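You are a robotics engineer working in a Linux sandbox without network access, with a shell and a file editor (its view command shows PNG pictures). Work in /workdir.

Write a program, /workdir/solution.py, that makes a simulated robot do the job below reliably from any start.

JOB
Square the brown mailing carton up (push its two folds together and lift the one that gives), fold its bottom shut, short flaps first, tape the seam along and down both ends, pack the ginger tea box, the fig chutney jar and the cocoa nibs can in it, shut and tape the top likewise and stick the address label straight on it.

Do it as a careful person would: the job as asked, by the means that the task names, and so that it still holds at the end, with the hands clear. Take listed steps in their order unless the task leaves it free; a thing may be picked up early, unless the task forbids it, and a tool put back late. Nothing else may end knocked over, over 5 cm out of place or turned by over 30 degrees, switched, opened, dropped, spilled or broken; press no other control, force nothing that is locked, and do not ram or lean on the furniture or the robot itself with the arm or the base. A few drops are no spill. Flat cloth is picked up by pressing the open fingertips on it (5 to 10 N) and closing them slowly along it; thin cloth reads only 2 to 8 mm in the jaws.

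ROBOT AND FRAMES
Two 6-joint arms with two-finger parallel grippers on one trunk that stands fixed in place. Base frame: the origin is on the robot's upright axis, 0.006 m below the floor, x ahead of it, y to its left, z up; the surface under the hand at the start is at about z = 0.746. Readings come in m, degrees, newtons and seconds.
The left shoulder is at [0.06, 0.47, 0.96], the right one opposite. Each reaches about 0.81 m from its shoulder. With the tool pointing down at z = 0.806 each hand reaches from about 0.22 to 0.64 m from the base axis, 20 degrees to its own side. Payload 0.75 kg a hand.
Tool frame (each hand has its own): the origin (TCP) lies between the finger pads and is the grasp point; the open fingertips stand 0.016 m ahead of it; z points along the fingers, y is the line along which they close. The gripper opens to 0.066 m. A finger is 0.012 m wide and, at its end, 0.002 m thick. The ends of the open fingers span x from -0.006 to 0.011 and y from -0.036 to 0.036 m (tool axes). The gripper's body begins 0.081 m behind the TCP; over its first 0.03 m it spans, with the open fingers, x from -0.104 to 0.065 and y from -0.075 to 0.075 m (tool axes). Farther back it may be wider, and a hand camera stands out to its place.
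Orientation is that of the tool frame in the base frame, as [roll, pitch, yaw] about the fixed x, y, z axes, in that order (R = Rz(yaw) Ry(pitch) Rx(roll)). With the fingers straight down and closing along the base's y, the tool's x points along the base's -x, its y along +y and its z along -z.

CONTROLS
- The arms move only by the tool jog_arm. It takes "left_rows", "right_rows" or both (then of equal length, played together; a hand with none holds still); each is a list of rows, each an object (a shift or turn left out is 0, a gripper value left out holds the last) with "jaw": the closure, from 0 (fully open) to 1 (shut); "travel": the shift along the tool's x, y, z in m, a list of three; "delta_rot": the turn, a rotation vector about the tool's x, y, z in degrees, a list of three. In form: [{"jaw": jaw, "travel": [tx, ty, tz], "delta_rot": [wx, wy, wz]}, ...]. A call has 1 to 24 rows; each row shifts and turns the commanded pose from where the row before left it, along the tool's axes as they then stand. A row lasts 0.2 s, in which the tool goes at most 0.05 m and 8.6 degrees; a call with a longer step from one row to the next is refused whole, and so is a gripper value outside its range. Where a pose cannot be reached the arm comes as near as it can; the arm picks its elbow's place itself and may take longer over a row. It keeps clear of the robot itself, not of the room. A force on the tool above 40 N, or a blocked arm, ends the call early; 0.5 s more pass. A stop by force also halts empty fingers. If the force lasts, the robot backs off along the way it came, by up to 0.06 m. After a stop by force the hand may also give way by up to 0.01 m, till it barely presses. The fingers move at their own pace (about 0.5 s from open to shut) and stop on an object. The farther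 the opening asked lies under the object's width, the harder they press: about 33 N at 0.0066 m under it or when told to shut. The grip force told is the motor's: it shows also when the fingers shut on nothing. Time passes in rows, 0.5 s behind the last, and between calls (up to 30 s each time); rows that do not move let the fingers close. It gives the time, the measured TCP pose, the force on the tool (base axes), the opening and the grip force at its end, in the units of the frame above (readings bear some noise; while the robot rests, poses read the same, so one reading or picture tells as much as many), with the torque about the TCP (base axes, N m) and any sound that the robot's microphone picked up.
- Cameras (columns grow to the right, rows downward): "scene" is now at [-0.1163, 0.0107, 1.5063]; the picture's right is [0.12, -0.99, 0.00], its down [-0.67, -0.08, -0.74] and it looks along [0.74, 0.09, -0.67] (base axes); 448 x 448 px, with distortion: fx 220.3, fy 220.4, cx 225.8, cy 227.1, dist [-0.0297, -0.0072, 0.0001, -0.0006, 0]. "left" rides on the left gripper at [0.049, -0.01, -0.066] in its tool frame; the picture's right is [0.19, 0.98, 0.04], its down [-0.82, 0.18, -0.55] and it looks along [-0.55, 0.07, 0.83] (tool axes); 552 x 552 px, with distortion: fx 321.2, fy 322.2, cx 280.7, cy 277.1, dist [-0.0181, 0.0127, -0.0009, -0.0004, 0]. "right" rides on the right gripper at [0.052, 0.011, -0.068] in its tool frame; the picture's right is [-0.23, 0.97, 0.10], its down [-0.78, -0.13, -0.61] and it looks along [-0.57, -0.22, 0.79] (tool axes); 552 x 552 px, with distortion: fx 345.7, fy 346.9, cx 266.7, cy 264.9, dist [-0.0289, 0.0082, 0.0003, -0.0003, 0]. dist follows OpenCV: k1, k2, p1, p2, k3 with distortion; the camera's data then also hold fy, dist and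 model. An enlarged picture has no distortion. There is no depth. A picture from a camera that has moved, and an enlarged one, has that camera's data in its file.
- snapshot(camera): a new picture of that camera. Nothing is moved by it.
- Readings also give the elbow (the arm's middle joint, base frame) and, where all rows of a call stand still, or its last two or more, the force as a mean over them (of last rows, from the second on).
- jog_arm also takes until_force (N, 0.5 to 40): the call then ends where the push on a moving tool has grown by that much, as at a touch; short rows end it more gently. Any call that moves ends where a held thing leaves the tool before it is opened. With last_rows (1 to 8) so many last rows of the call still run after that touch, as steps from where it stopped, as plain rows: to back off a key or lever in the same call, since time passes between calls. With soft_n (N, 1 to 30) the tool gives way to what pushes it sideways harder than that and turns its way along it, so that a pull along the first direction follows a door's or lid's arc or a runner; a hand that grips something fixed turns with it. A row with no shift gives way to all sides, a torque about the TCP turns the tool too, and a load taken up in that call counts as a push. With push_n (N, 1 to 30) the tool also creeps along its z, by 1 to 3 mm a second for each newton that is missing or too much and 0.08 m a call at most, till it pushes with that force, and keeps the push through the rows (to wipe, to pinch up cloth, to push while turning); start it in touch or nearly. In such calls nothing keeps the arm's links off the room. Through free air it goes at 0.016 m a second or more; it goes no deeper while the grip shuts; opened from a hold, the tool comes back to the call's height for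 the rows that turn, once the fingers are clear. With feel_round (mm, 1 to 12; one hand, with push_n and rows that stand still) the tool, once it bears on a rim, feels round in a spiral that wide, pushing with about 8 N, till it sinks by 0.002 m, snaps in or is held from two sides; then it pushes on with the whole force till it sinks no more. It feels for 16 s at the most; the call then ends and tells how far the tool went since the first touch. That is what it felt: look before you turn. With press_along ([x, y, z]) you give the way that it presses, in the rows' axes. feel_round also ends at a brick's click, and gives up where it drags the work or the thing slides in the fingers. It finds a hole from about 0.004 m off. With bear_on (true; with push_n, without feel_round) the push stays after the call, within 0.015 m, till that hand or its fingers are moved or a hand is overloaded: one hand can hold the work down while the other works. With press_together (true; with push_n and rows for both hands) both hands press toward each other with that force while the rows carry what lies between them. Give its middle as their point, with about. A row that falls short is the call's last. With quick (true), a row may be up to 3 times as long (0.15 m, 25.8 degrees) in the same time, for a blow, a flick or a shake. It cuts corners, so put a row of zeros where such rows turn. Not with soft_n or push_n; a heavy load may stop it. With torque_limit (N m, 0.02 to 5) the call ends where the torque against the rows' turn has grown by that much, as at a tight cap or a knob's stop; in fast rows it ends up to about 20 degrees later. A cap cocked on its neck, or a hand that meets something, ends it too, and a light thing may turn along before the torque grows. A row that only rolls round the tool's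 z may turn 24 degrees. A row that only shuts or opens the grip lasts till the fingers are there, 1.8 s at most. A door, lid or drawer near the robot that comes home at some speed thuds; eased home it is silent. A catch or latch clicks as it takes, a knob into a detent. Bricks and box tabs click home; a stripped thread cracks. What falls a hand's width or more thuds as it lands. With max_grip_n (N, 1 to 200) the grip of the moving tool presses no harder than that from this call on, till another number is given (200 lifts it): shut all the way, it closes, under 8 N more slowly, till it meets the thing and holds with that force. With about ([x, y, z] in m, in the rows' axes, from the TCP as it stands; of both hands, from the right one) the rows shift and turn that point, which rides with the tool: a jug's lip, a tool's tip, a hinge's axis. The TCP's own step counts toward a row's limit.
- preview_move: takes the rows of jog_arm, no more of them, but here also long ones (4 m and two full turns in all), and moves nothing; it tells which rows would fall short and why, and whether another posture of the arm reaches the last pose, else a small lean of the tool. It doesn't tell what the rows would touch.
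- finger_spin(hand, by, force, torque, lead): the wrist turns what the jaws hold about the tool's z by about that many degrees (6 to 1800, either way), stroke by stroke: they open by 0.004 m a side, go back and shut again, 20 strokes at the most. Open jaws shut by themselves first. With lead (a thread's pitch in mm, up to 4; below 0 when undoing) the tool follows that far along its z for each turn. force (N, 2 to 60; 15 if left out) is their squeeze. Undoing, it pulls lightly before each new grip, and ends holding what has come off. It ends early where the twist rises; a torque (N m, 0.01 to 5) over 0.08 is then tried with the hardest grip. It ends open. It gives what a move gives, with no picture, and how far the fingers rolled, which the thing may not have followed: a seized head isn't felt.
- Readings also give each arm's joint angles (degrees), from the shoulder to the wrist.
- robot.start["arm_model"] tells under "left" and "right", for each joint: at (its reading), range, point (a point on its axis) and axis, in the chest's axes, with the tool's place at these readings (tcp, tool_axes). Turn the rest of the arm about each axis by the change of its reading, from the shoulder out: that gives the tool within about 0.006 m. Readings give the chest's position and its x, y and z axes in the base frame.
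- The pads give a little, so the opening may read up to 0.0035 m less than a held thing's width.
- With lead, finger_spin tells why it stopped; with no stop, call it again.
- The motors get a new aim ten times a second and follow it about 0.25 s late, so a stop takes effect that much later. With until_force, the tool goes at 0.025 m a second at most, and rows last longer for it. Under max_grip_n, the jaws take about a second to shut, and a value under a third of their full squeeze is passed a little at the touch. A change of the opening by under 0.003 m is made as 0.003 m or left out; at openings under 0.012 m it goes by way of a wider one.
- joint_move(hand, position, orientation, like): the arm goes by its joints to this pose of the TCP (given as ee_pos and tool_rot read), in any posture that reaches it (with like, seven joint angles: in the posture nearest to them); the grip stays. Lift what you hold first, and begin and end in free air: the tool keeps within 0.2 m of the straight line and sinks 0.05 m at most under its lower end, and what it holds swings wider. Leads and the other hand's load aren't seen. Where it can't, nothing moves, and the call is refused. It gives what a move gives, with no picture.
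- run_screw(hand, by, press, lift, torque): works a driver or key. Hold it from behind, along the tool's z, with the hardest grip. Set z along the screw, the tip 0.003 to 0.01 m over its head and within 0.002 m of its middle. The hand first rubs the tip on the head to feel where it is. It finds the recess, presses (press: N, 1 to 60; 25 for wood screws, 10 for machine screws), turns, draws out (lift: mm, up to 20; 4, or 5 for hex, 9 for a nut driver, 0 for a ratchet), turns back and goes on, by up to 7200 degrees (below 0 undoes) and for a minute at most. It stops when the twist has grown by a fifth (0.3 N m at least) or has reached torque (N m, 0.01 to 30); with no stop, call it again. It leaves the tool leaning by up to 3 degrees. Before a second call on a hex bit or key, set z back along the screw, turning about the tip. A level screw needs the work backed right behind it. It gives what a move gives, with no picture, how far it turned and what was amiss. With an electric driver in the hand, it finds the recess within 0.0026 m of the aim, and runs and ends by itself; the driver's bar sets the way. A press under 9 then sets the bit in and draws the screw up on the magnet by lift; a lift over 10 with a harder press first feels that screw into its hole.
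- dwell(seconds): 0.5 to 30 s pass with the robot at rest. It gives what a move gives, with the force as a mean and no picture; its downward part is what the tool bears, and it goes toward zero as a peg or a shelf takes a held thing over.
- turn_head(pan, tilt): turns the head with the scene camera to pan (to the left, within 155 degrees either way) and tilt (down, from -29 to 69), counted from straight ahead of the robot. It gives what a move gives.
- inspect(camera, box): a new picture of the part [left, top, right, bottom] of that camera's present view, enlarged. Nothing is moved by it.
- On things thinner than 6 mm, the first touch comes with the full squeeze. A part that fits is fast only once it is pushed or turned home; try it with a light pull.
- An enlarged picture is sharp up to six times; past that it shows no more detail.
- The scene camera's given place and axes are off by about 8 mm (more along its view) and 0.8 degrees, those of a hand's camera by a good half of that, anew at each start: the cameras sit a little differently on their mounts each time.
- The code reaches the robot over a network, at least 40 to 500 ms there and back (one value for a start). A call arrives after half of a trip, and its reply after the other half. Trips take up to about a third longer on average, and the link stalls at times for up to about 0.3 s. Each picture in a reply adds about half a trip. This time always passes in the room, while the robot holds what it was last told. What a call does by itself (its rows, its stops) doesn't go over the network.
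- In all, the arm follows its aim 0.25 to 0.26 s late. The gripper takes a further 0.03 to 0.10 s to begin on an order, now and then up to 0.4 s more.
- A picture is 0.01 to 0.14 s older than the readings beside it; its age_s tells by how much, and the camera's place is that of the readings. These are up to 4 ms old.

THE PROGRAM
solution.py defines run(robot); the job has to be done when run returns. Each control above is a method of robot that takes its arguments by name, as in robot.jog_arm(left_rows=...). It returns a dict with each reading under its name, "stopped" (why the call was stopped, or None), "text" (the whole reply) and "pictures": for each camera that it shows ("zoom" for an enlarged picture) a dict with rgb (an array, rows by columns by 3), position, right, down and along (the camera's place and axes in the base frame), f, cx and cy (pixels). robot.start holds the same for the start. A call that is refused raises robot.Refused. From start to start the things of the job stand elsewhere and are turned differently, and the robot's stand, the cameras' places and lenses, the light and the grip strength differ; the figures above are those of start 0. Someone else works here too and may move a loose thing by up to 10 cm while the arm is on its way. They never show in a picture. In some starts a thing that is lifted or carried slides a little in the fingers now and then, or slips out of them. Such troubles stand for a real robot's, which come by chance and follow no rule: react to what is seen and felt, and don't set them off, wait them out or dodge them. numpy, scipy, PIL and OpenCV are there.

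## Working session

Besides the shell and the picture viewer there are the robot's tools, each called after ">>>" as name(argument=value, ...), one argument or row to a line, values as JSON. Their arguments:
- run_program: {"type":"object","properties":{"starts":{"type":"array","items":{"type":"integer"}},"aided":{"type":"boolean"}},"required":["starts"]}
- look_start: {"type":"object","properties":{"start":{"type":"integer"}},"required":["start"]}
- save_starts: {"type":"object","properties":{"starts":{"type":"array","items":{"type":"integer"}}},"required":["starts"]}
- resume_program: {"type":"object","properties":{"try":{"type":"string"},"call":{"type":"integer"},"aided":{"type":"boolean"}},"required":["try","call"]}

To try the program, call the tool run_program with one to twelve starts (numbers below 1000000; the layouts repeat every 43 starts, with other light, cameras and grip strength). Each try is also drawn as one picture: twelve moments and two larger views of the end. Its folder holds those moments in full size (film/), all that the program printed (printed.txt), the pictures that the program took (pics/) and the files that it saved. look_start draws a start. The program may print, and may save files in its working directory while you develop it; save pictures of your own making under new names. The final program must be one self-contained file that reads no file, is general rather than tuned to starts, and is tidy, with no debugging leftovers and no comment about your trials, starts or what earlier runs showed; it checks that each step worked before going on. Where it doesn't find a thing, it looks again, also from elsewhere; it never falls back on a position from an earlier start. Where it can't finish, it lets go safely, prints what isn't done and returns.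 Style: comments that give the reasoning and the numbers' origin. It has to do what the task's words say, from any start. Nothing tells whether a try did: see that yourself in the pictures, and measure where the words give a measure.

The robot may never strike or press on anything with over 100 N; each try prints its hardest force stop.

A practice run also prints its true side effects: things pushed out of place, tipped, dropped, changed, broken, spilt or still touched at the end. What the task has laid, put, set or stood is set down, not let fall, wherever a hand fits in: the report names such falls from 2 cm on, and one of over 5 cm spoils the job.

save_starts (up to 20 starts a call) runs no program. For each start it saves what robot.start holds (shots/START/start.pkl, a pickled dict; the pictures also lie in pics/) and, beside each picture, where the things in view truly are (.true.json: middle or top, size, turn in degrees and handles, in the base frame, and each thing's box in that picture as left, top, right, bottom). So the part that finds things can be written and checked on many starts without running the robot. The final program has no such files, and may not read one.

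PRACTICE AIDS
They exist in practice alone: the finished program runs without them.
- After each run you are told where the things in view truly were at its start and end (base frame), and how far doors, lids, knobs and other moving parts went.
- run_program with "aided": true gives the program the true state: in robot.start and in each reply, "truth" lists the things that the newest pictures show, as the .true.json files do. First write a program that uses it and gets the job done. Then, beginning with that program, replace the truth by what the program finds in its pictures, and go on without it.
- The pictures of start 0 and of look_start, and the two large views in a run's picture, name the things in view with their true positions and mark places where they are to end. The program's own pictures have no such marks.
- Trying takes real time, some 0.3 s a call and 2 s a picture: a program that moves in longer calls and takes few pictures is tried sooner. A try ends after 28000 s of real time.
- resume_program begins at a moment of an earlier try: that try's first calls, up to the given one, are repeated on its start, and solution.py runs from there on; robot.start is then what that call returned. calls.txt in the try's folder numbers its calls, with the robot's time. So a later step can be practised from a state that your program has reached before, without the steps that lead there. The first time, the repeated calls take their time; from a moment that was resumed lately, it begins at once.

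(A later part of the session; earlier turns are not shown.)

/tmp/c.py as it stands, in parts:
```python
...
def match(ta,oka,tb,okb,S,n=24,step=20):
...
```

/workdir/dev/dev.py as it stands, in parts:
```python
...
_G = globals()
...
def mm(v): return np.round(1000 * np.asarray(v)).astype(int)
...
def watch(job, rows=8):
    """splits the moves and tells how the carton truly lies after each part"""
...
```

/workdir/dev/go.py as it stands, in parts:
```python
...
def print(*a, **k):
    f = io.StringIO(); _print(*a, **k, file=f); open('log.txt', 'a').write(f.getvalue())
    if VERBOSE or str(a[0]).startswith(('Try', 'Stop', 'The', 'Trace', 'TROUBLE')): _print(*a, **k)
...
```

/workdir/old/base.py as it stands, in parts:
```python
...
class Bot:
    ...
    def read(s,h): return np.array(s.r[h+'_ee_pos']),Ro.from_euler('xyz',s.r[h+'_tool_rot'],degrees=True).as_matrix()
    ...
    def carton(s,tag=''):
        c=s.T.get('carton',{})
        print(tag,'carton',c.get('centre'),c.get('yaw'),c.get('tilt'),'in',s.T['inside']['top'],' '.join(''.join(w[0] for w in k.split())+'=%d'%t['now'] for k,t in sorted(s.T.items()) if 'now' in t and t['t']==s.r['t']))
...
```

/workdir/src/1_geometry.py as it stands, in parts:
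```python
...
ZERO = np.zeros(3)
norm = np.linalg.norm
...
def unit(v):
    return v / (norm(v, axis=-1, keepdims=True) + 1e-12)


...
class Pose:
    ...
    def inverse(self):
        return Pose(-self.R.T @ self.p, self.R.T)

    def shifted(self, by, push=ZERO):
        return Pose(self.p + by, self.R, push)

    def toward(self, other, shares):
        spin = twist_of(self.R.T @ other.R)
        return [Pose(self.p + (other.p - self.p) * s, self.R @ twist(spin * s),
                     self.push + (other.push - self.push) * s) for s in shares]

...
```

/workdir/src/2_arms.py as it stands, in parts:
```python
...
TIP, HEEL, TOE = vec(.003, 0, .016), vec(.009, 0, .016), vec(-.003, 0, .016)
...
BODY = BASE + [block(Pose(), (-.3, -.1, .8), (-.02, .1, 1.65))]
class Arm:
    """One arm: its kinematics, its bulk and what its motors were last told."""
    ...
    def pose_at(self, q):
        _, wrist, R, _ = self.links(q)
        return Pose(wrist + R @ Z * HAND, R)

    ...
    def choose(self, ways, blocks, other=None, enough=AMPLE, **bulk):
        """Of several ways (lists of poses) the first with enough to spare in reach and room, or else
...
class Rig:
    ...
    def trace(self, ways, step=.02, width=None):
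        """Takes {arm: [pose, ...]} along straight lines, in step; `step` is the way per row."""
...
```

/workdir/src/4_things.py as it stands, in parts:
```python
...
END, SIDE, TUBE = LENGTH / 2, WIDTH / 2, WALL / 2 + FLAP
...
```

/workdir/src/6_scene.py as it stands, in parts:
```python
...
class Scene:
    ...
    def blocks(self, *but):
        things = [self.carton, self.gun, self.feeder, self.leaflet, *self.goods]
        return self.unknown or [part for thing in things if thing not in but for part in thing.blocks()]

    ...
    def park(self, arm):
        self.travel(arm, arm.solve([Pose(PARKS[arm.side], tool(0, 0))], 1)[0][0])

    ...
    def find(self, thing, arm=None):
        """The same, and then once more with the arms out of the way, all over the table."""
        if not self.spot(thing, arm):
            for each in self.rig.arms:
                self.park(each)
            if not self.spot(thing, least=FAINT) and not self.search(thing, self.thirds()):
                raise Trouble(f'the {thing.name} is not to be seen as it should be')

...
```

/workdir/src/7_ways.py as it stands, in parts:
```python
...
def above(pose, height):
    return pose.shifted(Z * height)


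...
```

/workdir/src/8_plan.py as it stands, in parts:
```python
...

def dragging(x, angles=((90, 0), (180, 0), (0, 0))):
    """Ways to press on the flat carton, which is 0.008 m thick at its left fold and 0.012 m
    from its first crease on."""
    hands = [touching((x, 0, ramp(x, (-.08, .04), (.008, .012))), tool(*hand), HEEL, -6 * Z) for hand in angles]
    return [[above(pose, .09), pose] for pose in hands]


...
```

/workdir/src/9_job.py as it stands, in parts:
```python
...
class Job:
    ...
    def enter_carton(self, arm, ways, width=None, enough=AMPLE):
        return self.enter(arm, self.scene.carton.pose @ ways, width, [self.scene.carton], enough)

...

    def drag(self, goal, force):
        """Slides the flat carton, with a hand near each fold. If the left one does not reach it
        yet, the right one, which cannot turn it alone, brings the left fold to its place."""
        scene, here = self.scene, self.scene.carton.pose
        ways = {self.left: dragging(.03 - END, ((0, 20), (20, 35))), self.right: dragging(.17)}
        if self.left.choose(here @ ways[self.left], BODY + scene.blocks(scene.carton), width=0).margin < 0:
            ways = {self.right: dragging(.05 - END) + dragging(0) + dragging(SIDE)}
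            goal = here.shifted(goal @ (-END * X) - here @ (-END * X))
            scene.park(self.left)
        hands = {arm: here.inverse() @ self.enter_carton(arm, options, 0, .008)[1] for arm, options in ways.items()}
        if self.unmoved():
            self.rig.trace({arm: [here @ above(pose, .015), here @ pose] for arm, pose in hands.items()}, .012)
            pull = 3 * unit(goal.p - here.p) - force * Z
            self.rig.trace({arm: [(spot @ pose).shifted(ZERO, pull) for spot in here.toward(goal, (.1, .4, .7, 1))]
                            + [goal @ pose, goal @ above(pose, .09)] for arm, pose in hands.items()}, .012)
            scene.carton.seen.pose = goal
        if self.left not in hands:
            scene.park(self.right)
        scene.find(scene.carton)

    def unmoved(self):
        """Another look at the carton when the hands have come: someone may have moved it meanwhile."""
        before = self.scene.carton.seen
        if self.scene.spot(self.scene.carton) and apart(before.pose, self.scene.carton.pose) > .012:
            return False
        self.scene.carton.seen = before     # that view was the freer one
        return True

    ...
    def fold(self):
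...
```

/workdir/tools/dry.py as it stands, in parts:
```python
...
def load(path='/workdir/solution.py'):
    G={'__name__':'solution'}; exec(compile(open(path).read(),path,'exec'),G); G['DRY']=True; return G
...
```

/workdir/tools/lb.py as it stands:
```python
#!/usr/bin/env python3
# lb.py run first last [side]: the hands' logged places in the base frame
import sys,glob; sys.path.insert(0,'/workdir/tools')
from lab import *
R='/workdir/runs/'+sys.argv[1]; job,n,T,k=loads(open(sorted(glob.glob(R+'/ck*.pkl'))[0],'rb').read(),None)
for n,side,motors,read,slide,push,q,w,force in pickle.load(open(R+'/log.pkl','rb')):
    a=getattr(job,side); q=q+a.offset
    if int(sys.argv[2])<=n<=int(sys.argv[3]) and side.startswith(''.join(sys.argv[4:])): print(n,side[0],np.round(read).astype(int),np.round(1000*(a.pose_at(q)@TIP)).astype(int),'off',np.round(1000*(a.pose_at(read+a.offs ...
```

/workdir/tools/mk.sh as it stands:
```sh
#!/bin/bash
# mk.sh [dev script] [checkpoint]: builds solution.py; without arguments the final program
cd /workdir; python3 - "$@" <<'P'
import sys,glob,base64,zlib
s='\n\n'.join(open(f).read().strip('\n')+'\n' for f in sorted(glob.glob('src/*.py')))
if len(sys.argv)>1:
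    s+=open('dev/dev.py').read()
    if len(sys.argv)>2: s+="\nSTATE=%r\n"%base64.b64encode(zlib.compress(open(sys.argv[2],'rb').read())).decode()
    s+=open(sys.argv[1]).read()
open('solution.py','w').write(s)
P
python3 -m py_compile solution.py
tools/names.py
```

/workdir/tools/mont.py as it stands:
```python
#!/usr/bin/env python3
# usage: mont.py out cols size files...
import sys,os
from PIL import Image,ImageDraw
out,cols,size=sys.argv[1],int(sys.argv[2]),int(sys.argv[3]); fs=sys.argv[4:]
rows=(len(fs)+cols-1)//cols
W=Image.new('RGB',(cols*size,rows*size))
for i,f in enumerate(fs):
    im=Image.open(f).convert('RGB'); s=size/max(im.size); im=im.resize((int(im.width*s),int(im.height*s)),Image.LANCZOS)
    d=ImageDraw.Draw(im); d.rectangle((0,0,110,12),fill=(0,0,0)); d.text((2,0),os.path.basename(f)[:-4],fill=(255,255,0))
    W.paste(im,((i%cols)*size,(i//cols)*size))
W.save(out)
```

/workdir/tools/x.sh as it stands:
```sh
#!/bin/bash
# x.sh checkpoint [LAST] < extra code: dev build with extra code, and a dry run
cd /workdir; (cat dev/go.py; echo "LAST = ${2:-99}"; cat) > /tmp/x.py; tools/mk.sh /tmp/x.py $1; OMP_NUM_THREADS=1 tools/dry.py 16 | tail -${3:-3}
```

```bash
cd /workdir && python3 - <<'E'
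import sys; sys.path.insert(0,'tools'); from ed import *
cut("    def drag(self, goal, force):","    def unmoved(self):",'''    def drag(self, goal, force):
        """Slides the flat carton, with a hand near each fold. If the left one does not reach it
        yet, the right one, which cannot turn it alone, brings the left fold to its place."""
        scene, here, end = self.scene, self.scene.carton.pose, goal
        ways = {self.left: dragging(.03 - END, ((0, 20), (20, 35))), self.right: dragging(.17) + dragging(.12)}
        if self.left.choose(here @ ways[self.left], BODY + scene.blocks(scene.carton), width=0).margin < 0:
            ways = {self.right: dragging(.05 - END) + dragging(0) + dragging(SIDE)}
            end = here.shifted(goal @ (-END * X) - here @ (-END * X))
            scene.park(self.left)
        hands = {arm: here.inverse() @ self.enter_carton(arm, options, 0, .008)[1] for arm, options in ways.items()}
        if self.unmoved():
            self.rig.trace({arm: [here @ above(pose, .015), here @ pose] for arm, pose in hands.items()}, .012)
            pull = 3 * unit(end.p - here.p) - force * Z
            self.rig.trace({arm: [(spot @ pose).shifted(ZERO, pull) for spot in here.toward(end, (.1, .4, .7, 1))]
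                            + [end @ pose, end @ above(pose, .09)] for arm, pose in hands.items()}, .012)
            scene.carton.seen.pose = goal
        if self.left not in hands:
            scene.park(self.right)
        scene.find(scene.carton)

''')
sub("def dragging(x, angles=((90, 0), (180, 0), (0, 0))):","def dragging(x, angles=((90, 0), (180, 0), (0, 0), (0, 20))):")
E
tools/x.sh runs/099_start99/ck03_148.pkl 3 <<'E'
TRIES=1
def before(job,robot):
    if not _G.get('DRY'): watch(job,8)
E
```

```text
  160 enter right 0.020 #0 [ 58. -22. 123.  -6.  57. 136.] ['<genexpr>', 'enter_carton']
The end
== dry 16: 20 calls, 0 pics, sim 65 s, cpu 0 s
```

>>> resume_program(
  try="099_start99",
  call=148,
  aided=true,
)

```text
start 99: the program ran to its end; ended at 509 s after 82 calls; force stops 0; side effects: none; picture: runs/102_start99/film.png
truly, at the start (base frame, m): brown mailing carton middle [0.471, -0.221, 0.749], turned -104.0 degrees; ginger tea box middle [0.244, 0.085, 0.779], turned -78.0 degrees; brown mailing carton inside top [0.428, -0.211, 0.825], turned -104.0 degrees; fig chutney jar middle [0.371, -0.006, 0.78], turned -87.0 degrees; cocoa nibs can middle [0.335, 0.126, 0.786], turned -60.0 degrees; address label middle [0.485, 0.119, 0.822], turned -91.0 degrees; label feeder middle [0.511, 0.119, 0.784], turned -91.0 degrees; brown mailing carton left bottom flap middle [0.397, -0.167, 0.755], turned to 0.0 degrees (shut 90.0, open 0.0); brown mailing carton back bottom flap middle [0.349, -0.346, 0.758], turned to 0.0 degrees (shut 90.0, open 0.0); brown mailing carton front bottom flap middle [0.385, -0.2, 0.749], turned to 0.0 degrees (shut 90.0, open 0.0); brown mailing carton back wall middle [0.435, -0.367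, 0.758], turned to 178.0 degrees (shut 90.0, open 0.0); brown mailing carton left wall middle [0.479, -0.187, 0.755], turned to 2.0 degrees (shut 90.0, open 0.0); brown mailing carton back top flap middle [0.522, -0.388, 0.758], turned to 0.0 degrees (shut 90.0, open 0.0); brown mailing carton left top flap middle [0.562, -0.207, 0.755], turned to 0.0 degrees (shut 90.0, open 0.0); brown mailing carton front top flap middle [0.557, -0.242, 0.749], turned to 0.0 degrees (shut 90.0, open 0.0)
truly, at the end (base frame, m): brown mailing carton middle [0.372, -0.244, 0.873], turned -50.0 degrees; ginger tea box middle [0.264, 0.25, 0.779], turned -105.0 degrees; brown mailing carton inside top [0.431, -0.195, 0.918], turned -50.0 degrees; fig chutney jar middle [0.617, -0.377, 0.78], turned -48.0 degrees; cocoa nibs can middle [0.596, -0.476, 0.786], turned -90.0 degrees; address label middle [0.485, 0.119, 0.822], turned -91.0 degrees; brown mailing carton left bottom flap middle [0.374, -0.135, 0.958], turned to 2.9 degrees (shut 90.0, open 0.0); brown mailing carton front bottom flap middle [0.372, -0.244, 0.962], turned to -0.1 degrees (shut 90.0, open 0.0); brown mailing carton left wall middle [0.374, -0.134, 0.873], turned to 67.7 degrees (shut 90.0, open 0.0); brown mailing carton back bottom flap middle [0.518, -0.195, 0.962], turned to -1.5 degrees (shut 90.0, open 0.0); brown mailing carton right bottom flap middle [0.514, -0.3, 0.958], turned to 9.9 degrees (shut 90.0, open 0.0); brown mailing carton back wall middle [0.518, -0.196, 0.873], turned to 112.3 degrees (shut 90.0, open 0.0); brown mailing carton left top flap middle [0.374, -0.133, 0.788], turned to -1.4 degrees (shut 90.0, open 0.0); brown mailing carton right wall middle [0.516, -0.306, 0.873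], turned to 67.7 degrees (shut 90.0, open 0.0); brown mailing carton front top flap middle [0.372, -0.243, 0.784], turned to 0.6 degrees (shut 90.0, open 0.0); brown mailing carton back top flap middle [0.517, -0.197, 0.784], turned to 1.4 degrees (shut 90.0, open 0.0)
truly, parts that move: brown mailing carton left bottom flap turns from 90 (shut) to 0 (open) degrees: 0 at the start, 0 to 9.6 on the way, 2.9 at the end; brown mailing carton back bottom flap turns from 90 (shut) to 0 (open) degrees: 0 at the start, -4.8 to 0 on the way, -1.5 at the end; brown mailing carton front bottom flap turns from 90 (shut) to 0 (open) degrees: 0 at the start, -2.1 to 2 on the way, -0.1 at the end; brown mailing carton back wall turns from 90 (shut) to 0 (open) degrees: 178 at the start, 45 to 178 on the way, 112.3 at the end; brown mailing carton left wall turns from 90 (shut) to 0 (open) degrees: 2 at the start, 2 to 135 on the way, 67.7 at the end; brown mailing carton back top flap turns from 90 (shut) to 0 (open) degrees: 0 at the start, -0.7 to 1.5 on the way, 1.4 at the end; brown mailing carton left top flap turns from 90 (shut) to 0 (open) degrees: 0 at the start, -1.5 to 0 on the way, -1.4 at the end; brown mailing carton front top flap turns from 90 (shut) to 0 (open) degrees: 0 at the start, -0.1 to 5.4 on the way, 0.6 at the end
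box [41 11] 0 90 lw=89 rbf=12 
171 r[ -4  39 165] box [41 11] 0 90 lw=89 rbf=12 
173 l[-108   19  188] box [41 11] 0 90 lw=89 rbf=12 
175 l[-106  -39  263] box [41 11] 0 90 lw=89 rbf=12 
177 l[ -54 -111  239] box [41 11] 0 90 lw=89 rbf=12 
179 l[-57 -47 225] box [43 40] -3 90 lw=89 rbf=12 
181 l[-59 -28 188] box [45 54] -6 90 lw=90 rbf=12 
183 l[-61 -28 164] box [45 54] -6 90 lw=90 rbf=12 
185 r[ -2  39 163] box [45 54] -6 90 lw=90 rbf=12 
187 r[ 30  39 286] box [45 54] -6 90 lw=90 rbf=12 
189 r[ 60  38 292] box [45 54] -6 90 lw=90 rbf=12 
191 l[-58 -41 221] box [45 55] -6 90 lw=90 rbf=12 
193 l[-55 -63 276] box [45 55] -6 90 lw=90 rbf=12 
  193 enter left 0.012 #1 [-52.  44.  43. -31.  43. -51.] ['<genexpr>', 'enter_carton']
195 l[-53 110 279] box [45 55] -6 90 lw=90 rbf=12 
  195 enter right 0.020 #0 [ 59. -22. 123.  -7.  57. 136.] ['<genexpr>', 'enter_carton']
197 r[ 15  -5 303] box [45 55] -6 90 lw=90 rbf=12 
199 r[-28 -77 307] box [45 55] -6 90 lw=90 rbf=12 
201 r[-32 -92 269] box [45 55] -6 90 lw=90 rbf=12 
203 r[-31 -61 204] box [45 55] -6 90 lw=90 rbf=12 
205 r[-31 -55 177] box [44 58] -7 90 lw=90 rbf=12 
207 r[-30 -55 174] box [44 58] -7 90 lw=90 rbf=12 
209 l[-56  71 249] box [39 65] 11 90 lw=74 rbf=12 
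211 l[-59  58 249] box [26 87] 30 90 bbf=-4 ftf=5 lw=58 rbf=12 
213 l[-55  59 248] box [24 91] 32 90 bbf=-5 ftf=4 lbf=5 lw=57 rbf=12 
215 l[-54  52 249] box [17 96] 36 90 bbf=-5 lbf=6 lw=51 rbf=10 
217 l[-55  62 276] box [27 95] 29 90 lw=65 rbf=10 
219 l[-133   63  295] box [27 95] 29 90 lw=65 rbf=10 
221 r[-30 -55 175] box [26 99] 27 90 lw=68 rbf=10 
223 r[-32 -83 225] box [26 99] 27 90 lw=68 rbf=10 
225 r[ 33 -74 297] box [26 99] 27 90 lw=68 rbf=10 
227 r[ 99 -55 328] box [26 99] 27 90 lw=68 rbf=10 
  228 look standing_carton q0.43 (0.335 -0.236 -85) moved [ -7 -19] skew=99.1 near=-1.34 far=-3.21
        true tilt 90 yaw -50.0 mid [ 0.445 -0.22   0.873] bbf=-2 btf=1 bw=112 fbf=-0 ftf=1 lbf=3 ltf=-1 lw=68 rbf=10 rw=68
  229 look standing_carton q0.72 (0.446 -0.221 -51) moved [103  -5] skew=72 near=2.37 far=2.12
        true tilt 90 yaw -50.0 mid [ 0.445 -0.22   0.873] bbf=-2 btf=1 bw=112 fbf=-0 ftf=1 lbf=3 ltf=-1 lw=68 rbf=10 rw=68
  230 look standing_carton q0.76 (0.443 -0.219 -51) moved [-3  2] skew=72 near=-0.937 far=4.39
        true tilt 90 yaw -50.0 mid [ 0.445 -0.22   0.873] bbf=-2 btf=1 bw=112 fbf=-0 ftf=1 lbf=3 ltf=-1 lw=68 rbf=10 rw=68
TROUBLE n=230 fold: the carton has slid away from under the fingers
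Stopped in 3 fold the bottom shut
```

```bash
cd /workdir && head -24 runs/102_start99/log.txt | cut -c1-170; tools/mont.py /tmp/m.png 4 300 runs/102_start99/w15[1-9].jpg runs/102_start99/w16[1-5].jpg
```

```text
== 3 fold the bottom shut n=148 t=404
  149 look standing_carton q0.85 (0.343 -0.217 -77) moved [0 0] skew=94.5 near=0.612 far=-6.73
        true tilt 90 yaw -77.0 mid [ 0.349 -0.214  0.873] bbf=0 btf=0 bw=87 fbf=0 lbf=1 ltf=-0 lw=93 rbf=0 rtf=0 rw=93
  149 enter left 0.020 #0 [-59.  21.  87. -29.  29. -51.] ['<genexpr>', 'enter_carton']
151 l[-171  156  264] box [-2  6] 0 90 lw=93 
153 l[-162   56  257] box [-2  6] 0 90 lw=93 
155 l[-152   19  237] box [-2  6] 0 90 lw=93 
  155 enter right 0.020 #0 [26.  5. 89. -0. 86. 14.] ['<genexpr>', 'enter_carton']
157 r[144  41 210] box [-2  6] 0 90 lw=93 
159 r[149  36 251] box [-2  6] 0 90 lw=93 
161 r[154  49 316] box [-2  6] 0 90 lw=93 
163 r[ 99  38 282] box [-2  6] 0 90 lw=93 
165 l[-126   20  196] r[ 70  40 242] box [1 8] 1 90 lbf=10 lw=92 rbf=11 
167 l[-99  18 172] r[ 27  39 222] box [35 10] 0 90 lw=89 rbf=12 
169 l[-95  17 145] r[ 10  40 186] box [41 11] 0 90 lw=89 rbf=12 
171 r[ -4  39 165] box [41 11] 0 90 lw=89 rbf=12 
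173 l[-108   19  188] box [41 11] 0 90 lw=89 rbf=12 
175 l[-106  -39  263] box [41 11] 0 90 lw=89 rbf=12 
177 l[ -54 -111  239] box [41 11] 0 90 lw=89 rbf=12 
179 l[-57 -47 225] box [43 40] -3 90 lw=89 rbf=12 
181 l[-59 -28 188] box [45 54] -6 90 lw=90 rbf=12 
183 l[-61 -28 164] box [45 54] -6 90 lw=90 rbf=12 
185 r[ -2  39 163] box [45 54] -6 90 lw=90 rbf=12 
187 r[ 30  39 286] box [45 54] -6 90 lw=90 rbf=12 
```

View /tmp/m.png

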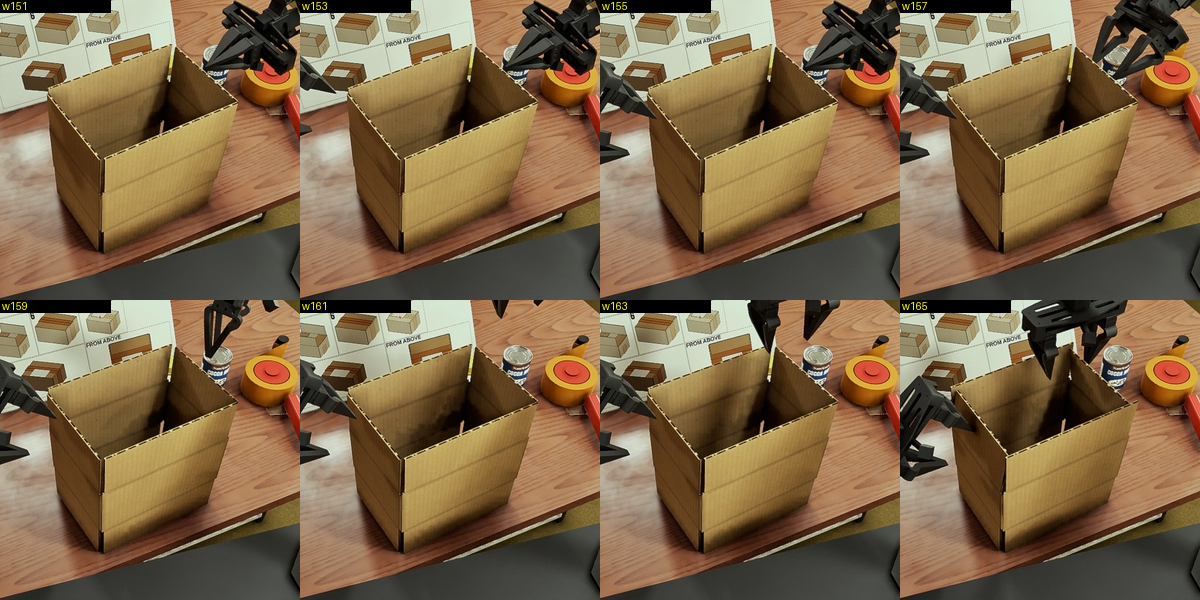

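```bash
cd /workdir && cat > /tmp/t.py <<'E'
exec(open('tools/lab.py').read())
import glob
np.set_printoptions(precision=2,suppress=True,linewidth=200)
for d in sorted(glob.glob('runs/099_*')):
    L=pickle.load(open(d+'/log.pkl','rb'))
    for side in ('left','right'):
        a=Arm(side); R=[];S=[];E=[]
        for n,s,mo,rd,sl,pu,q,w,f in L:
            if s!=side or norm(pu) or w: continue
            a.slide=sl; r=q-rd   # aim less reading
            e=a.pose_at(rd)@TIP-a.pose_at(q)@TIP
            if np.abs(r).max()>3: continue
            R.append(r);S.append(sl);E.append(e)
        R,S,E=map(np.array,(R,S,E))
        c=[np.linalg.lstsq(np.c_[np.ones(len(S)),S[:,j]],R[:,j],rcond=None)[0] for j in range(6)]
        res=np.array([R[:,j]-np.c_[np.ones(len(S)),S[:,j]]@c[j] for j in range(6)]).T
        print(d[-5:],side[0],len(R),'bias',np.array(c)[:,0],'fric',np.array(c)[:,1],'sd',R.std(0),'->',res.std(0),'z sd %.1f max %.0f'%(1000*E[:,2].std(),1000*np.abs(E[:,2]).max()))
E
OMP_NUM_THREADS=1 python3 /tmp/t.py; tools/lb.py 102_start99 160 172 r
```

```text
rt100 l 89 bias [ 0.04 -0.04 -0.11  0.05  0.   -0.1 ] fric [-0.01  0.16  0.06  0.02  0.03  0.03] sd [0.18 0.3  0.4  0.45 0.36 0.46] -> [0.18 0.25 0.39 0.45 0.35 0.46] z sd 2.2 max 9
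rt100 r 80 bias [-0.03 -0.14 -0.06  0.09  0.06  0.12] fric [ 0.01 -0.01 -0.05 -0.09  0.07 -0.04] sd [0.22 0.43 0.64 0.3  0.43 0.33] -> [0.22 0.43 0.64 0.28 0.42 0.33] z sd 2.7 max 17
rt101 l 99 bias [ 0.03  0.   -0.06 -0.1   0.01  0.05] fric [-0.05  0.07  0.03  0.02 -0.09  0.03] sd [0.25 0.32 0.48 0.52 0.32 0.6 ] -> [0.25 0.31 0.48 0.52 0.31 0.6 ] z sd 2.1 max 12
rt101 r 90 bias [ 0.07 -0.07 -0.11 -0.    0.1   0.08] fric [ 0.01  0.02  0.04 -0.05  0.07 -0.02] sd [0.26 0.38 0.37 0.32 0.31 0.44] -> [0.26 0.38 0.37 0.32 0.3  0.44] z sd 2.8 max 18
rt102 l 71 bias [-0.03 -0.12  0.05 -0.08  0.02  0.01] fric [-0.02  0.02 -0.03 -0.11 -0.05 -0.15] sd [0.16 0.15 0.26 0.5  0.24 0.57] -> [0.16 0.15 0.26 0.48 0.24 0.56] z sd 1.3 max 4
rt102 r 71 bias [ 0.06 -0.02  0.01  0.15  0.    0.01] fric [-0.05  0.06 -0.   -0.07 -0.05  0.  ] sd [0.17 0.27 0.23 0.4  0.21 0.47] -> [0.16 0.27 0.23 0.4  0.21 0.47] z sd 2.5 max 18
rt103 l 44 bias [ 0.01  0.09 -0.27  0.01  0.05 -0.05] fric [-0.05  0.1   0.15 -0.17  0.01  0.  ] sd [0.21 0.27 0.34 0.36 0.2  0.34] -> [0.2  0.25 0.3  0.32 0.2  0.34] z sd 1.1 max 3
rt103 r 47 bias [ 0.    0.02  0.07  0.18 -0.02 -0.1 ] fric [-0.01  0.12 -0.01  0.02 -0.05  0.03] sd [0.21 0.31 0.28 0.27 0.24 0.31] -> [0.21 0.28 0.28 0.27 0.24 0.31] z sd 3.0 max 20
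art86 l 49 bias [-0.05  0.03 -0.16  0.04  0.06 -0.12] fric [ 0.05 -0.08  0.06 -0.04  0.05  0.02] sd [0.19 0.21 0.3  0.23 0.26 0.28] -> [0.19 0.2  0.29 0.23 0.25 0.28] z sd 1.2 max 4
art86 r 64 bias [-0.   -0.17  0.27  0.03 -0.23  0.16] fric [-0.08  0.11 -0.02 -0.15 -0.13 -0.05] sd [0.15 0.33 0.55 0.27 0.38 0.33] -> [0.13 0.31 0.55 0.24 0.36 0.33] z sd 1.0 max 4
art92 l 36 bias [-0.06 -0.2   0.07 -0.03 -0.03 -0.13] fric [-0.06 -0.01 -0.05 -0.16 -0.05 -0.11] sd [0.29 0.3  0.33 0.44 0.31 0.47] -> [0.29 0.3  0.32 0.41 0.3  0.46] z sd 3.2 max 17
art92 r 35 bias [ 0.01 -0.1  -0.02  0.06  0.03 -0.03] fric [ 0.04  0.1   0.03 -0.04  0.09 -0.06] sd [0.19 0.3  0.4  0.3  0.29 0.32] -> [0.19 0.29 0.4  0.29 0.28 0.32] z sd 2.0 max 6
art93 l 61 bias [-0.07 -0.04 -0.36  0.27  0.16 -0.3 ] fric [-0.08  0.07  0.03 -0.04  0.01  0.06] sd [0.2  0.27 0.41 0.44 0.29 0.46] -> [0.18 0.26 0.41 0.44 0.29 0.46] z sd 1.8 max 6
art93 r 69 bias [ 0.05 -0.17  0.07  0.01 -0.04  0.19] fric [ 0.02  0.08 -0.06 -0.08 -0.01 -0.06] sd [0.22 0.38 0.3  0.27 0.29 0.37] -> [0.22 0.37 0.3  0.26 0.29 0.36] z sd 2.6 max 17
art96 l 80 bias [-0.01 -0.09  0.02 -0.05 -0.05 -0.05] fric [-0.03  0.17  0.02 -0.15  0.04 -0.02] sd [0.17 0.3  0.26 0.36 0.28 0.39] -> [0.17 0.25 0.26 0.33 0.28 0.39] z sd 3.2 max 24
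art96 r 77 bias [ 0.   -0.27  0.08  0.02  0.07  0.02] fric [-0.03 -0.04  0.02 -0.01 -0.02  0.  ] sd [0.23 0.43 0.27 0.46 0.35 0.5 ] -> [0.23 0.43 0.27 0.46 0.35 0.5 ] z sd 3.6 max 21
art98 l 34 bias [-0.1  -0.24 -0.   -0.02  0.03 -0.23] fric [-0.1   0.16 -0.04 -0.14 -0.04 -0.15] sd [0.25 0.42 0.33 0.39 0.26 0.4 ] -> [0.23 0.39 0.32 0.37 0.26 0.37] z sd 4.1 max 22
art98 r 38 bias [-0.01 -0.02  0.02  0.08 -0.01  0.05] fric [-0.01 -0.01 -0.01 -0.1  -0.06 -0.07] sd [0.16 0.21 0.17 0.19 0.16 0.24] -> [0.16 0.21 0.17 0.17 0.15 0.23] z sd 1.5 max 5
art99 l 43 bias [-0.04 -0.04  0.01  0.09  0.01 -0.18] fric [-0.04  0.04 -0.   -0.08 -0.07  0.07] sd [0.23 0.25 0.31 0.33 0.24 0.37] -> [0.23 0.25 0.31 0.32 0.24 0.37] z sd 1.2 max 4
art99 r 40 bias [ 0.19  0.18  0.1  -0.31 -0.12  0.27] fric [-0.12  0.19  0.01 -0.11 -0.1  -0.1 ] sd [0.41 0.55 0.37 0.57 0.4  0.46] -> [0.39 0.52 0.37 0.56 0.38 0.45] z sd 5.2 max 22Traceback (most recent call last):
  File "/workdir/tools/lb.py", line 5, in <module>
    R='/workdir/runs/'+sys.argv[1]; job,n,T,k=loads(open(sorted(glob.glob(R+'/ck*.pkl'))[0],'rb').read(),None)
                                                         ~~~~~~~~~~~~~~~~~~~~~~~~~~~~~~~^^^
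IndexError: list index out of range
```

```bash
cd /workdir && cat > tools/jr.py <<'E'
#!/usr/bin/env python3
# jr.py RUN first last side: joint residuals
exec(open('/workdir/tools/lab.py').read())
np.set_printoptions(precision=1,suppress=True,linewidth=200)
for n,s,mo,rd,sl,pu,q,w,f in pickle.load(open('/workdir/runs/%s/log.pkl'%sys.argv[1],'rb')):
    if int(sys.argv[2])<=n<=int(sys.argv[3]) and s[0] in sys.argv[4]:
        a=Arm(s); print(n,s[0],np.round(q).astype(int),'aim-read',q-rd,'mot-read',mo-rd,'slide',sl,'push',pu,'tip off',mm(a.pose_at(rd)@TIP-a.pose_at(q)@TIP))
E
chmod +x tools/jr.py; tools/jr.py 102_start99 156 190 r; echo;  tools/jr.py 099_start99 150 156 rl
```

```text
163 r [27  5 89  0 85 15] aim-read [ 0.7  1.   0.8 -0.9 -0.5  0.5] mot-read [ 0.9  1.   0.8 -0.8 -0.7  0.7] slide [ 1.   1.   1.   0.3 -1.   1. ] push [0. 0. 0.] tip off [ 1 -1 11]
169 r [38 14 96  0 69 27] aim-read [ 0.4  1.   0.6 -0.9 -0.3  0.6] mot-read [ 0.6  1.1  0.8 -0.8 -0.5  0.8] slide [ 1.   1.   1.   0.3 -1.   1. ] push [-0.   0.  -1.8] tip off [ 2  2 10]
171 r [40 16 96  0 66 28] aim-read [ 0.   0.9  0.4 -0.9 -0.1  0.4] mot-read [ 0.2  1.   0.6 -0.8 -0.4  0.6] slide [ 1.   1.   1.   0.3 -1.   1. ] push [ 0.   0.  -2.5] tip off [0 4 8]
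185 r [40 16 96  0 66 28] aim-read [ 0.1  0.8  0.3 -0.6 -0.   0.2] mot-read [ 0.3  0.9  0.5 -0.5 -0.3  0.4] slide [ 1.   1.   1.   0.3 -1.   1. ] push [ 0.   0.  -2.5] tip off [1 2 7]
189 r [32  7 84  0 88 20] aim-read [ 0.5  1.1  0.4 -0.8 -0.1  0.6] mot-read [ 0.3 -0.9  0.4 -0.7  0.2  0.4] slide [-1.  -1.   1.   0.3  1.  -1. ] push [0. 0. 0.] tip off [ 0 -1 10]

150 l [-59  21  87 -24  29 -52] aim-read [ 0.1 -0.1  0.1  0.2 -0.   0.1] mot-read [-0.1 -0.3 -0.8 -0.1  0.1 -0.1] slide [-1.  1. -1. -1.  1. -1.] push [0. 0. 0.] tip off [-1 -1 -1]
152 r [27  5 89  0 85 15] aim-read [ 0.8  1.   0.4 -1.  -0.1  0.8] mot-read [ 1.   1.   0.4 -0.9 -0.3  1. ] slide [ 1.   1.   1.   0.3 -1.   1. ] push [0. 0. 0.] tip off [ 1 -1  9]
153 l [-62  38  76 -28  23 -49] aim-read [ 0.2 -0.3 -0.3  0.2 -0.2 -0.2] mot-read [ 0.1 -0.3 -0.1  0.  -0.2  0. ] slide [-0.9  1.   1.  -1.  -1.   1. ] push [ 0.  -0.  -1.8] tip off [-4  1 -7]
153 r [38 14 95  0 69 27] aim-read [ 0.3  1.2  0.3 -1.  -0.1  0.5] mot-read [ 0.5  1.2  0.5 -0.9 -0.4  0.7] slide [ 1.   1.   1.   0.3 -1.   1. ] push [-0.   0.  -1.8] tip off [ 1  2 10]
154 r [40 16 96  0 67 28] aim-read [ 0.   1.1  0.3 -0.9 -0.1  0.2] mot-read [ 0.2  1.3  0.5 -0.8 -0.4  0.4] slide [ 1.   1.   1.   0.3 -1.   1. ] push [ 0.   0.  -2.5] tip off [ 0  4 10]
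155 l [-61  32  78 -24  27 -53] aim-read [-0.  -0.2  0.1 -0.4 -0.   0.3] mot-read [ 0.2 -2.8  0.1 -0.3  0.1  0.1] slide [ 1. -1.  1.  1.  1. -1.] push [0. 0. 0.] tip off [ 1  0 -2]
```

```bash
cd /workdir && tools/jr.py 099_start99 100 152 r | cut -c1-70,150-230; grep -v "look\|true" runs/099_start99/log.txt | cut -c1-170 | head -24
```

```text
100 r [ 65  46  47 -18  87  96] aim-read [ 0.1 -0.2  0.1 -0.1  0.2  0.h [0. 0. 0.] tip off [ 1  1 -1]
102 r [ 63  52  57 -19  71 100] aim-read [ 0.2  0.3 -0.6 -0.   0.4 -0.h [0. 0. 0.] tip off [ 1 -2  0]
103 r [ 63  52  57 -19  71 100] aim-read [ 0.3  0.2 -1.   0.2  0.7 -0.h [0. 0. 0.] tip off [ 2 -4 -3]
104 r [ 65  46  47 -18  87  96] aim-read [ 0.1 -0.4  0.4 -0.1 -0.4 -0.h [0. 0. 0.] tip off [ 0 -1 -2]
106 r [10 30 76  0 55  1] aim-read [-0.  -0.6  0.6  0.  -0.2 -0. ] mot0. 0.] tip off [ 2  1 -2]
107 r [10 41 78  0 42  1] aim-read [ 0.2  0.1 -0.6 -0.3  0.2  0.5] moth [ 0.  0. -2.] tip off [-2 -1 -3]
108 r [10 41 78  0 42  1] aim-read [ 0.2  0.1 -0.6 -0.1  0.2  0.5] moth [ 0.  0. -2.] tip off [-2 -2 -3]
109 r [10 30 76  0 55  1] aim-read [ 0.2 -0.1  0.3 -0.3 -0.3  0.3] moth [0. 0. 0.] tip off [ 1 -1  1]
112 r [36 40 67  0 71 50] aim-read [ 0.  -0.1  0.1 -0.2 -0.   0.2] mot0. 0.] tip off [ 0  0 -1]
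114 r [36 48 70  0 60 50] aim-read [ 0.   0.1 -0.1 -0.3 -0.4  0.1] moth [ 0.  0. -6.] tip off [-2 -1  0]
115 r [53 32 82  0 65 40] aim-read [-0.1 -0.1  0.1 -0.3 -0.3  0.1] mot0. 0.] tip off [-2  0  0]
123 r [53 28 76  0 75 40] aim-read [-0.1 -0.3  0.4 -0.1 -0.4  0. ] moth [0. 0. 0.] tip off [-1  1 -1]
128 r [-43 -19 106   0  92 -42] aim-read [ 1.5 -0.4 -0.1 -1.3  0.1  1.h [0. 0. 0.] tip off [-1 -2 -2]
130 r [ -10   21  112   34   63 -129] aim-read [-0.   0.5  0.2 -1.1 -0.] push [0. 0. 0.] tip off [2 4 6]
132 r [  -5   29  115   33   46 -130] aim-read [-0.3  0.3  0.2 -1.4 -0.] push [ 0.  0. -2.] tip off [3 5 4]
133 r [  -4   29  116   34   45 -129] aim-read [ 0.4  0.3 -0.1 -1.3 -1.] push [-2.1 11.8 -6.4] tip off [-1  2  4]
135 r [ 27  11 109  23  55 -84] aim-read [ 1.   1.   0.1  0.  -0.3  1.h [ 0.2 -0.9 -4. ] tip off [ 5 -5  7]
137 r [ 35  17 107  24  48 -79] aim-read [ 0.3  2.5  0.6 -0.9 -0.6  0.h [0. 0. 0.] tip off [ 5  5 22]
139 r [ 10   3 106  21  71 -96] aim-read [ 0.9  0.7 -0.2 -1.5  0.2  1.h [0. 0. 0.] tip off [2 0 5]
142 r [  -5   24  116   70   89 -140] aim-read [-0.1  0.5  0.3 -0.9 -0.] push [0. 0. 0.] tip off [2 2 8]
143 r [  -4   38  115   72   84 -153] aim-read [-0.3  0.6  0.1 -1.  -1.] push [0. 0. 0.] tip off [2 3 9]
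144 r [  -1   38  116   75   82 -153] aim-read [ 0.   0.7  0.1 -1.  -1.] push [-1.4  7.9  0. ] tip off [3 1 9]
145 r [  -7   29  109   65   93 -140] aim-read [-0.1  0.5  0.4 -1.  -1.] push [-1.9  7.8  1.5] tip off [ 1  2 11]
146 r [ -10   38  107   63   92 -147] aim-read [-0.3  0.3  0.5 -0.8 -1.] push [0. 0. 0.] tip off [3 3 7]
147 r [ -11   26  106   63   99 -135] aim-read [ 0.1  0.5  0.3 -0.9 -1.] push [0. 0. 0.] tip off [1 0 8]
152 r [27  5 89  0 85 15] aim-read [ 0.8  1.   0.4 -1.  -0.1  0.8] moth [0. 0. 0.] tip off [ 1 -1  9]
== 0 find the things n=0 t=0
== 1 square the carton up n=65 t=153
  spot (0.350 -0.215 -76) 0.012 ['gin', 'coc', 'fig'] 4s
  spot (0.363 -0.150 -76) 0.013 ['gin', 'coc', 'fig'] 1s
  70 grip right off [ 0 -2 -3] width 57.9
  79 enter left 0.010 #5 [ -59.   23.   91.   -9.   71. -157.] ['pick', 'hover']
  83 grip left off [-1  1  0] width 48.6
  102 grip right off [ 1 -2  0] width 43.3
  spot (0.368 -0.154 -80) 0.013 [] 0s
   TXT 117 left hand out of reach, approached as far as the arm can: row 17 (row 17: the arm would meet the other arm; short by 0.005 m and 1.0 degrees)
   TXT 119 left hand out of reach, approached as far as the arm can: row 1 (row 1: the arm would meet the other arm; short by 0.017 m and 1.0 degrees)
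   TXT 121 left hand out of reach, approached as far as the arm can: row 1 (row 1: the arm would meet the other arm; short by 0.02 m and 2.0 degrees)
TROUBLE n=122 square_up make_room enter_carton enter travel travel travel travel _logged_play play: an arm could not follow its way
Trying again, as an arm could not follow its way.
  spot (0.368 -0.154 -80) 0.013 [] 0s
  129 enter right 0.009 #0 [ -10.   21.  112.   35.   64. -130.] ['make_room', 'enter_carton']
== 2 stand it up n=140 t=381
== 3 fold the bottom shut n=148 t=404
  160 enter left 0.011 #1 [-52.  45.  42. -31.  43. -51.] ['<genexpr>', 'enter_carton']
TROUBLE n=172 fold: the carton has slid away from under the fingers
Trying again, as the carton has slid away from under the fingers.
  180 enter right -0.027 #0 [ -1.  73.  11.  79. 132. -93.] ['settle', 'roll']
TROUBLE n=180 fold settle roll enter: the right hand has no room or no reach for its way
Trying again, as the right hand has no room or no reach for its way.
```

```bash
cd /workdir && sed -n 116,131p runs/099_start99/calls.txt | cut -c1-330; tools/jr.py 099_start99 115 130 rl | cut -c1-200
```

```text
116 312.9 s inspect
117 317.9 s jog_arm
118 319.0 s joint_move
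119 320.1 s jog_arm
120 321.1 s joint_move
121 322.1 s jog_arm
122 323.1 s joint_move
123 325.4 s jog_arm
124 327.9 s jog_arm
125 329.0 s joint_move
126 333.2 s jog_arm
127 338.7 s jog_arm
128 343.9 s jog_arm
129 348.7 s jog_arm
130 349.1 s inspect
131 352.1 s jog_arm
115 r [53 32 82  0 65 40] aim-read [-0.1 -0.1  0.1 -0.3 -0.3  0.1] mot-read [ 0.1 -2.6 -0.7 -0.  -0.  -0.1] slide [ 1. -1. -1.  1.  1. -1.] push [0. 0. 0.] tip off [-2  0  0]
118 l [-52  31  84  -8  45  27] aim-read [ 0.  -0.1  0.1 -0.1  0.1  0. ] mot-read [ 0.  -1.4 -0.3 -0.1  0.1  0. ] slide [0. 0. 0. 0. 0. 0.] push [0. 0. 0.] tip off [1 0 0]
120 l [-53  31  84  -8  45  27] aim-read [ 0.  0.  0. -0.  0.  0.] mot-read [ 0.  -1.4 -0.4 -0.  -0.   0. ] slide [0. 0. 0. 0. 0. 0.] push [0. 0. 0.] tip off [0 0 0]
122 l [-53  31  84  -8  45  27] aim-read [ 0.  0.  0. -0.  0.  0.] mot-read [ 0.  -1.4 -0.4 -0.  -0.   0. ] slide [0. 0. 0. 0. 0. 0.] push [0. 0. 0.] tip off [0 0 0]
123 r [53 28 76  0 75 40] aim-read [-0.1 -0.3  0.4 -0.1 -0.4  0. ] mot-read [ 0.1 -2.8 -0.5  0.1 -0.1 -0.1] slide [ 0.9 -1.  -1.   0.9  1.  -0.7] push [0. 0. 0.] tip off [-1  1 -1]
125 l [-52  26  81  -6  53  25] aim-read [-0.2  0.   0.1  0.1 -0.  -0.4] mot-read [ 0.  -2.4 -0.9  0.3  0.2 -0.6] slide [ 1. -1. -1.  1.  1. -1.] push [0. 0. 0.] tip off [1 1 1]
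127 l [ -3 -23 113   5  90  -3] aim-read [ 0.3 -0.2  0.3 -0.2 -0.3  0. ] mot-read [ 0.5 -1.4  0.3  0.1 -0.  -0.2] slide [ 1. -1.  1.  1.  1. -1.] push [0. 0. 0.] tip off [1 0 1]
128 r [-43 -19 106   0  92 -42] aim-read [ 1.5 -0.4 -0.1 -1.3  0.1  1.5] mot-read [ 1.3 -1.7 -0.1 -1.6  0.4  1.3] slide [-1. -1.  1. -1.  1. -1.] push [0. 0. 0.] tip off [-1 -2 -2]
129 l [-58  38  80  -9  41  30] aim-read [ 0.1 -0.2  0.1 -0.2  0.   0.1] mot-read [-0.1 -0.3 -0.8 -0.5 -0.3  0.3] slide [-1.  1. -1. -1. -1.  1.] push [0. 0. 0.] tip off [ 0  0 -1]
130 r [ -10   21  112   34   63 -129] aim-read [-0.   0.5  0.2 -1.1 -0.7  0.7] mot-read [ 0.2  0.4  0.3 -0.8 -0.9  0.5] slide [ 1.  1.  1.  1. -1. -1.] push [0. 0. 0.] tip off [2 4 6]
```

```bash
cd /workdir && grep -n "anchor\|restart" src/*.py dev/*.py | cut -c1-140; python3 - <<'E'
import glob,re
for f in sorted(glob.glob('runs/*/log.txt')):
    started=False
    for l in open(f):
        if l.startswith('== ') and not l.startswith('== 0'): started=True; st=l[3:22].strip()
        m=re.match(r'\s+(\d+) look (\S+) q([\d.]+) .*moved \[\s*(-?\d+)\s+(-?\d+)\]',l)
        if started and m and float(m[3])>.66 and (int(m[4])**2+int(m[5])**2)**.5>42: print(f[5:-8],st,l.strip()[:75])
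E
```

```text
src/2_arms.py:191:    def restart(self):
src/2_arms.py:207:            arm.restart()
src/2_arms.py:226:    def anchor(self, arm):
src/2_arms.py:228:        arm.restart()
src/2_arms.py:251:                    arm.restart()
src/2_arms.py:257:                self.anchor(arm)
src/6_scene.py:143:            self.rig.anchor(arm)
src/9_job.py:41:                self.rig.anchor(arm)
dev/collect.py:9:    for a in rig.arms: rig.anchor(a); rig.travel(a, park[a], keep)
077_start0 1 square the carton 126 look flat_carton q0.78 (0.476 -0.110 -112) moved [ 90 -86]
077_start2 1 square the carton 124 look flat_carton q0.86 (0.312 -0.290 -89) moved [-30 -75]
077_start2 1 square the carton 131 look flat_carton q0.85 (0.311 -0.291 -89) moved [-30 -76]
077_start2 1 square the carton 138 look flat_carton q0.86 (0.311 -0.290 -89) moved [-30 -75]
077_start2 1 square the carton 145 look flat_carton q0.86 (0.312 -0.290 -89) moved [-29 -74]
077_start2 1 square the carton 152 look flat_carton q0.86 (0.313 -0.289 -89) moved [-29 -75]
077_start2 1 square the carton 159 look flat_carton q0.85 (0.312 -0.289 -89) moved [-30 -75]
077_start2 1 square the carton 170 look flat_carton q0.87 (0.312 -0.289 -89) moved [-30 -75]
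077_start2 1 square the carton 177 look flat_carton q0.86 (0.313 -0.287 -89) moved [-29 -74]
077_start2 1 square the carton 184 look flat_carton q0.85 (0.314 -0.285 -88) moved [-30 -73]
077_start2 1 square the carton 191 look flat_carton q0.87 (0.314 -0.285 -89) moved [-15 -75]
077_start2 1 square the carton 198 look flat_carton q0.85 (0.315 -0.284 -89) moved [-14 -74]
077_start2 1 square the carton 205 look flat_carton q0.85 (0.314 -0.283 -89) moved [-14 -74]
077_start4 1 square the carton 106 look jar q0.90 (0.381 -0.017 -90) moved [-83 -53] width=0.0525 height=0
077_start4 1 square the carton 125 look flat_carton q0.87 (0.479 -0.215 -105) moved [ 45 -90]
077_start4 1 square the carton 132 look flat_carton q0.88 (0.479 -0.215 -105) moved [ 45 -90]
077_start4 1 square the carton 139 look flat_carton q0.87 (0.479 -0.215 -105) moved [ 45 -90]
077_start4 1 square the carton 146 look flat_carton q0.88 (0.479 -0.215 -105) moved [ 45 -90]
077_start4 1 square the carton 153 look flat_carton q0.87 (0.478 -0.215 -105) moved [ 45 -90]
077_start4 1 square the carton 160 look flat_carton q0.88 (0.479 -0.215 -105) moved [ 45 -90]
077_start6 1 square the carton 98 look flat_carton q0.82 (0.372 -0.266 -117) moved [ 46 -30]
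077_start6 1 square the carton 105 look flat_carton q0.82 (0.372 -0.266 -117) moved [ 45 -29]
077_start6 1 square the carton 112 look flat_carton q0.82 (0.372 -0.266 -117) moved [ 45 -30]
077_start6 1 square the carton 119 look flat_carton q0.83 (0.372 -0.266 -117) moved [ 45 -30]
077_start6 1 square the carton 126 look flat_carton q0.82 (0.372 -0.266 -117) moved [ 46 -30]
077_start6 1 square the carton 133 look flat_carton q0.83 (0.372 -0.266 -117) moved [ 45 -29]
077_start6 1 square the carton 144 look flat_carton q0.82 (0.372 -0.266 -117) moved [ 45 -30]
077_start6 1 square the carton 151 look flat_carton q0.83 (0.372 -0.266 -117) moved [ 45 -29]
077_start6 1 square the carton 158 look flat_carton q0.84 (0.372 -0.266 -117) moved [ 46 -30]
077_start6 1 square the carton 165 look flat_carton q0.81 (0.372 -0.266 -117) moved [ 46 -30]
077_start6 1 square the carton 172 look flat_carton q0.82 (0.372 -0.266 -117) moved [ 45 -29]
079_start1 3 fold the bottom s 152 look standing_carton q0.79 (0.261 -0.236 -91) moved [-69  -8] skew=89.3
079_start1 3 fold the bottom s 219 look standing_carton q0.73 (0.345 -0.246 -95) moved [ 88 -93] skew=89.4
092_start93 3 fold the bottom s 183 look standing_carton q0.77 (0.397 -0.195 -83) moved [52 19] skew=94.1 n
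092_start95 1 square the carton 81 look can q0.73 (0.417 0.206 -90) moved [61 43] width=0.055 height=0.0636
099_start86 1 square the carton 111 look jar q0.86 (0.478 0.159 -90) moved [-1 76] width=0.0531 height=0.06
099_start92 1 square the carton 109 look tea_box q0.90 (0.267 0.071 -101) moved [29 79] length=0.0895 width
099_start98 1 square the carton 110 look flat_carton q0.83 (0.345 -0.276 -107) moved [ 22 -36]
099_start99 3 fold the bottom s 171 look standing_carton q0.75 (0.449 -0.219 -50) moved [105  -2] skew=72.1
102_start99 3 fold the bottom s 229 look standing_carton q0.72 (0.446 -0.221 -51) moved [103  -5] skew=72 n
```

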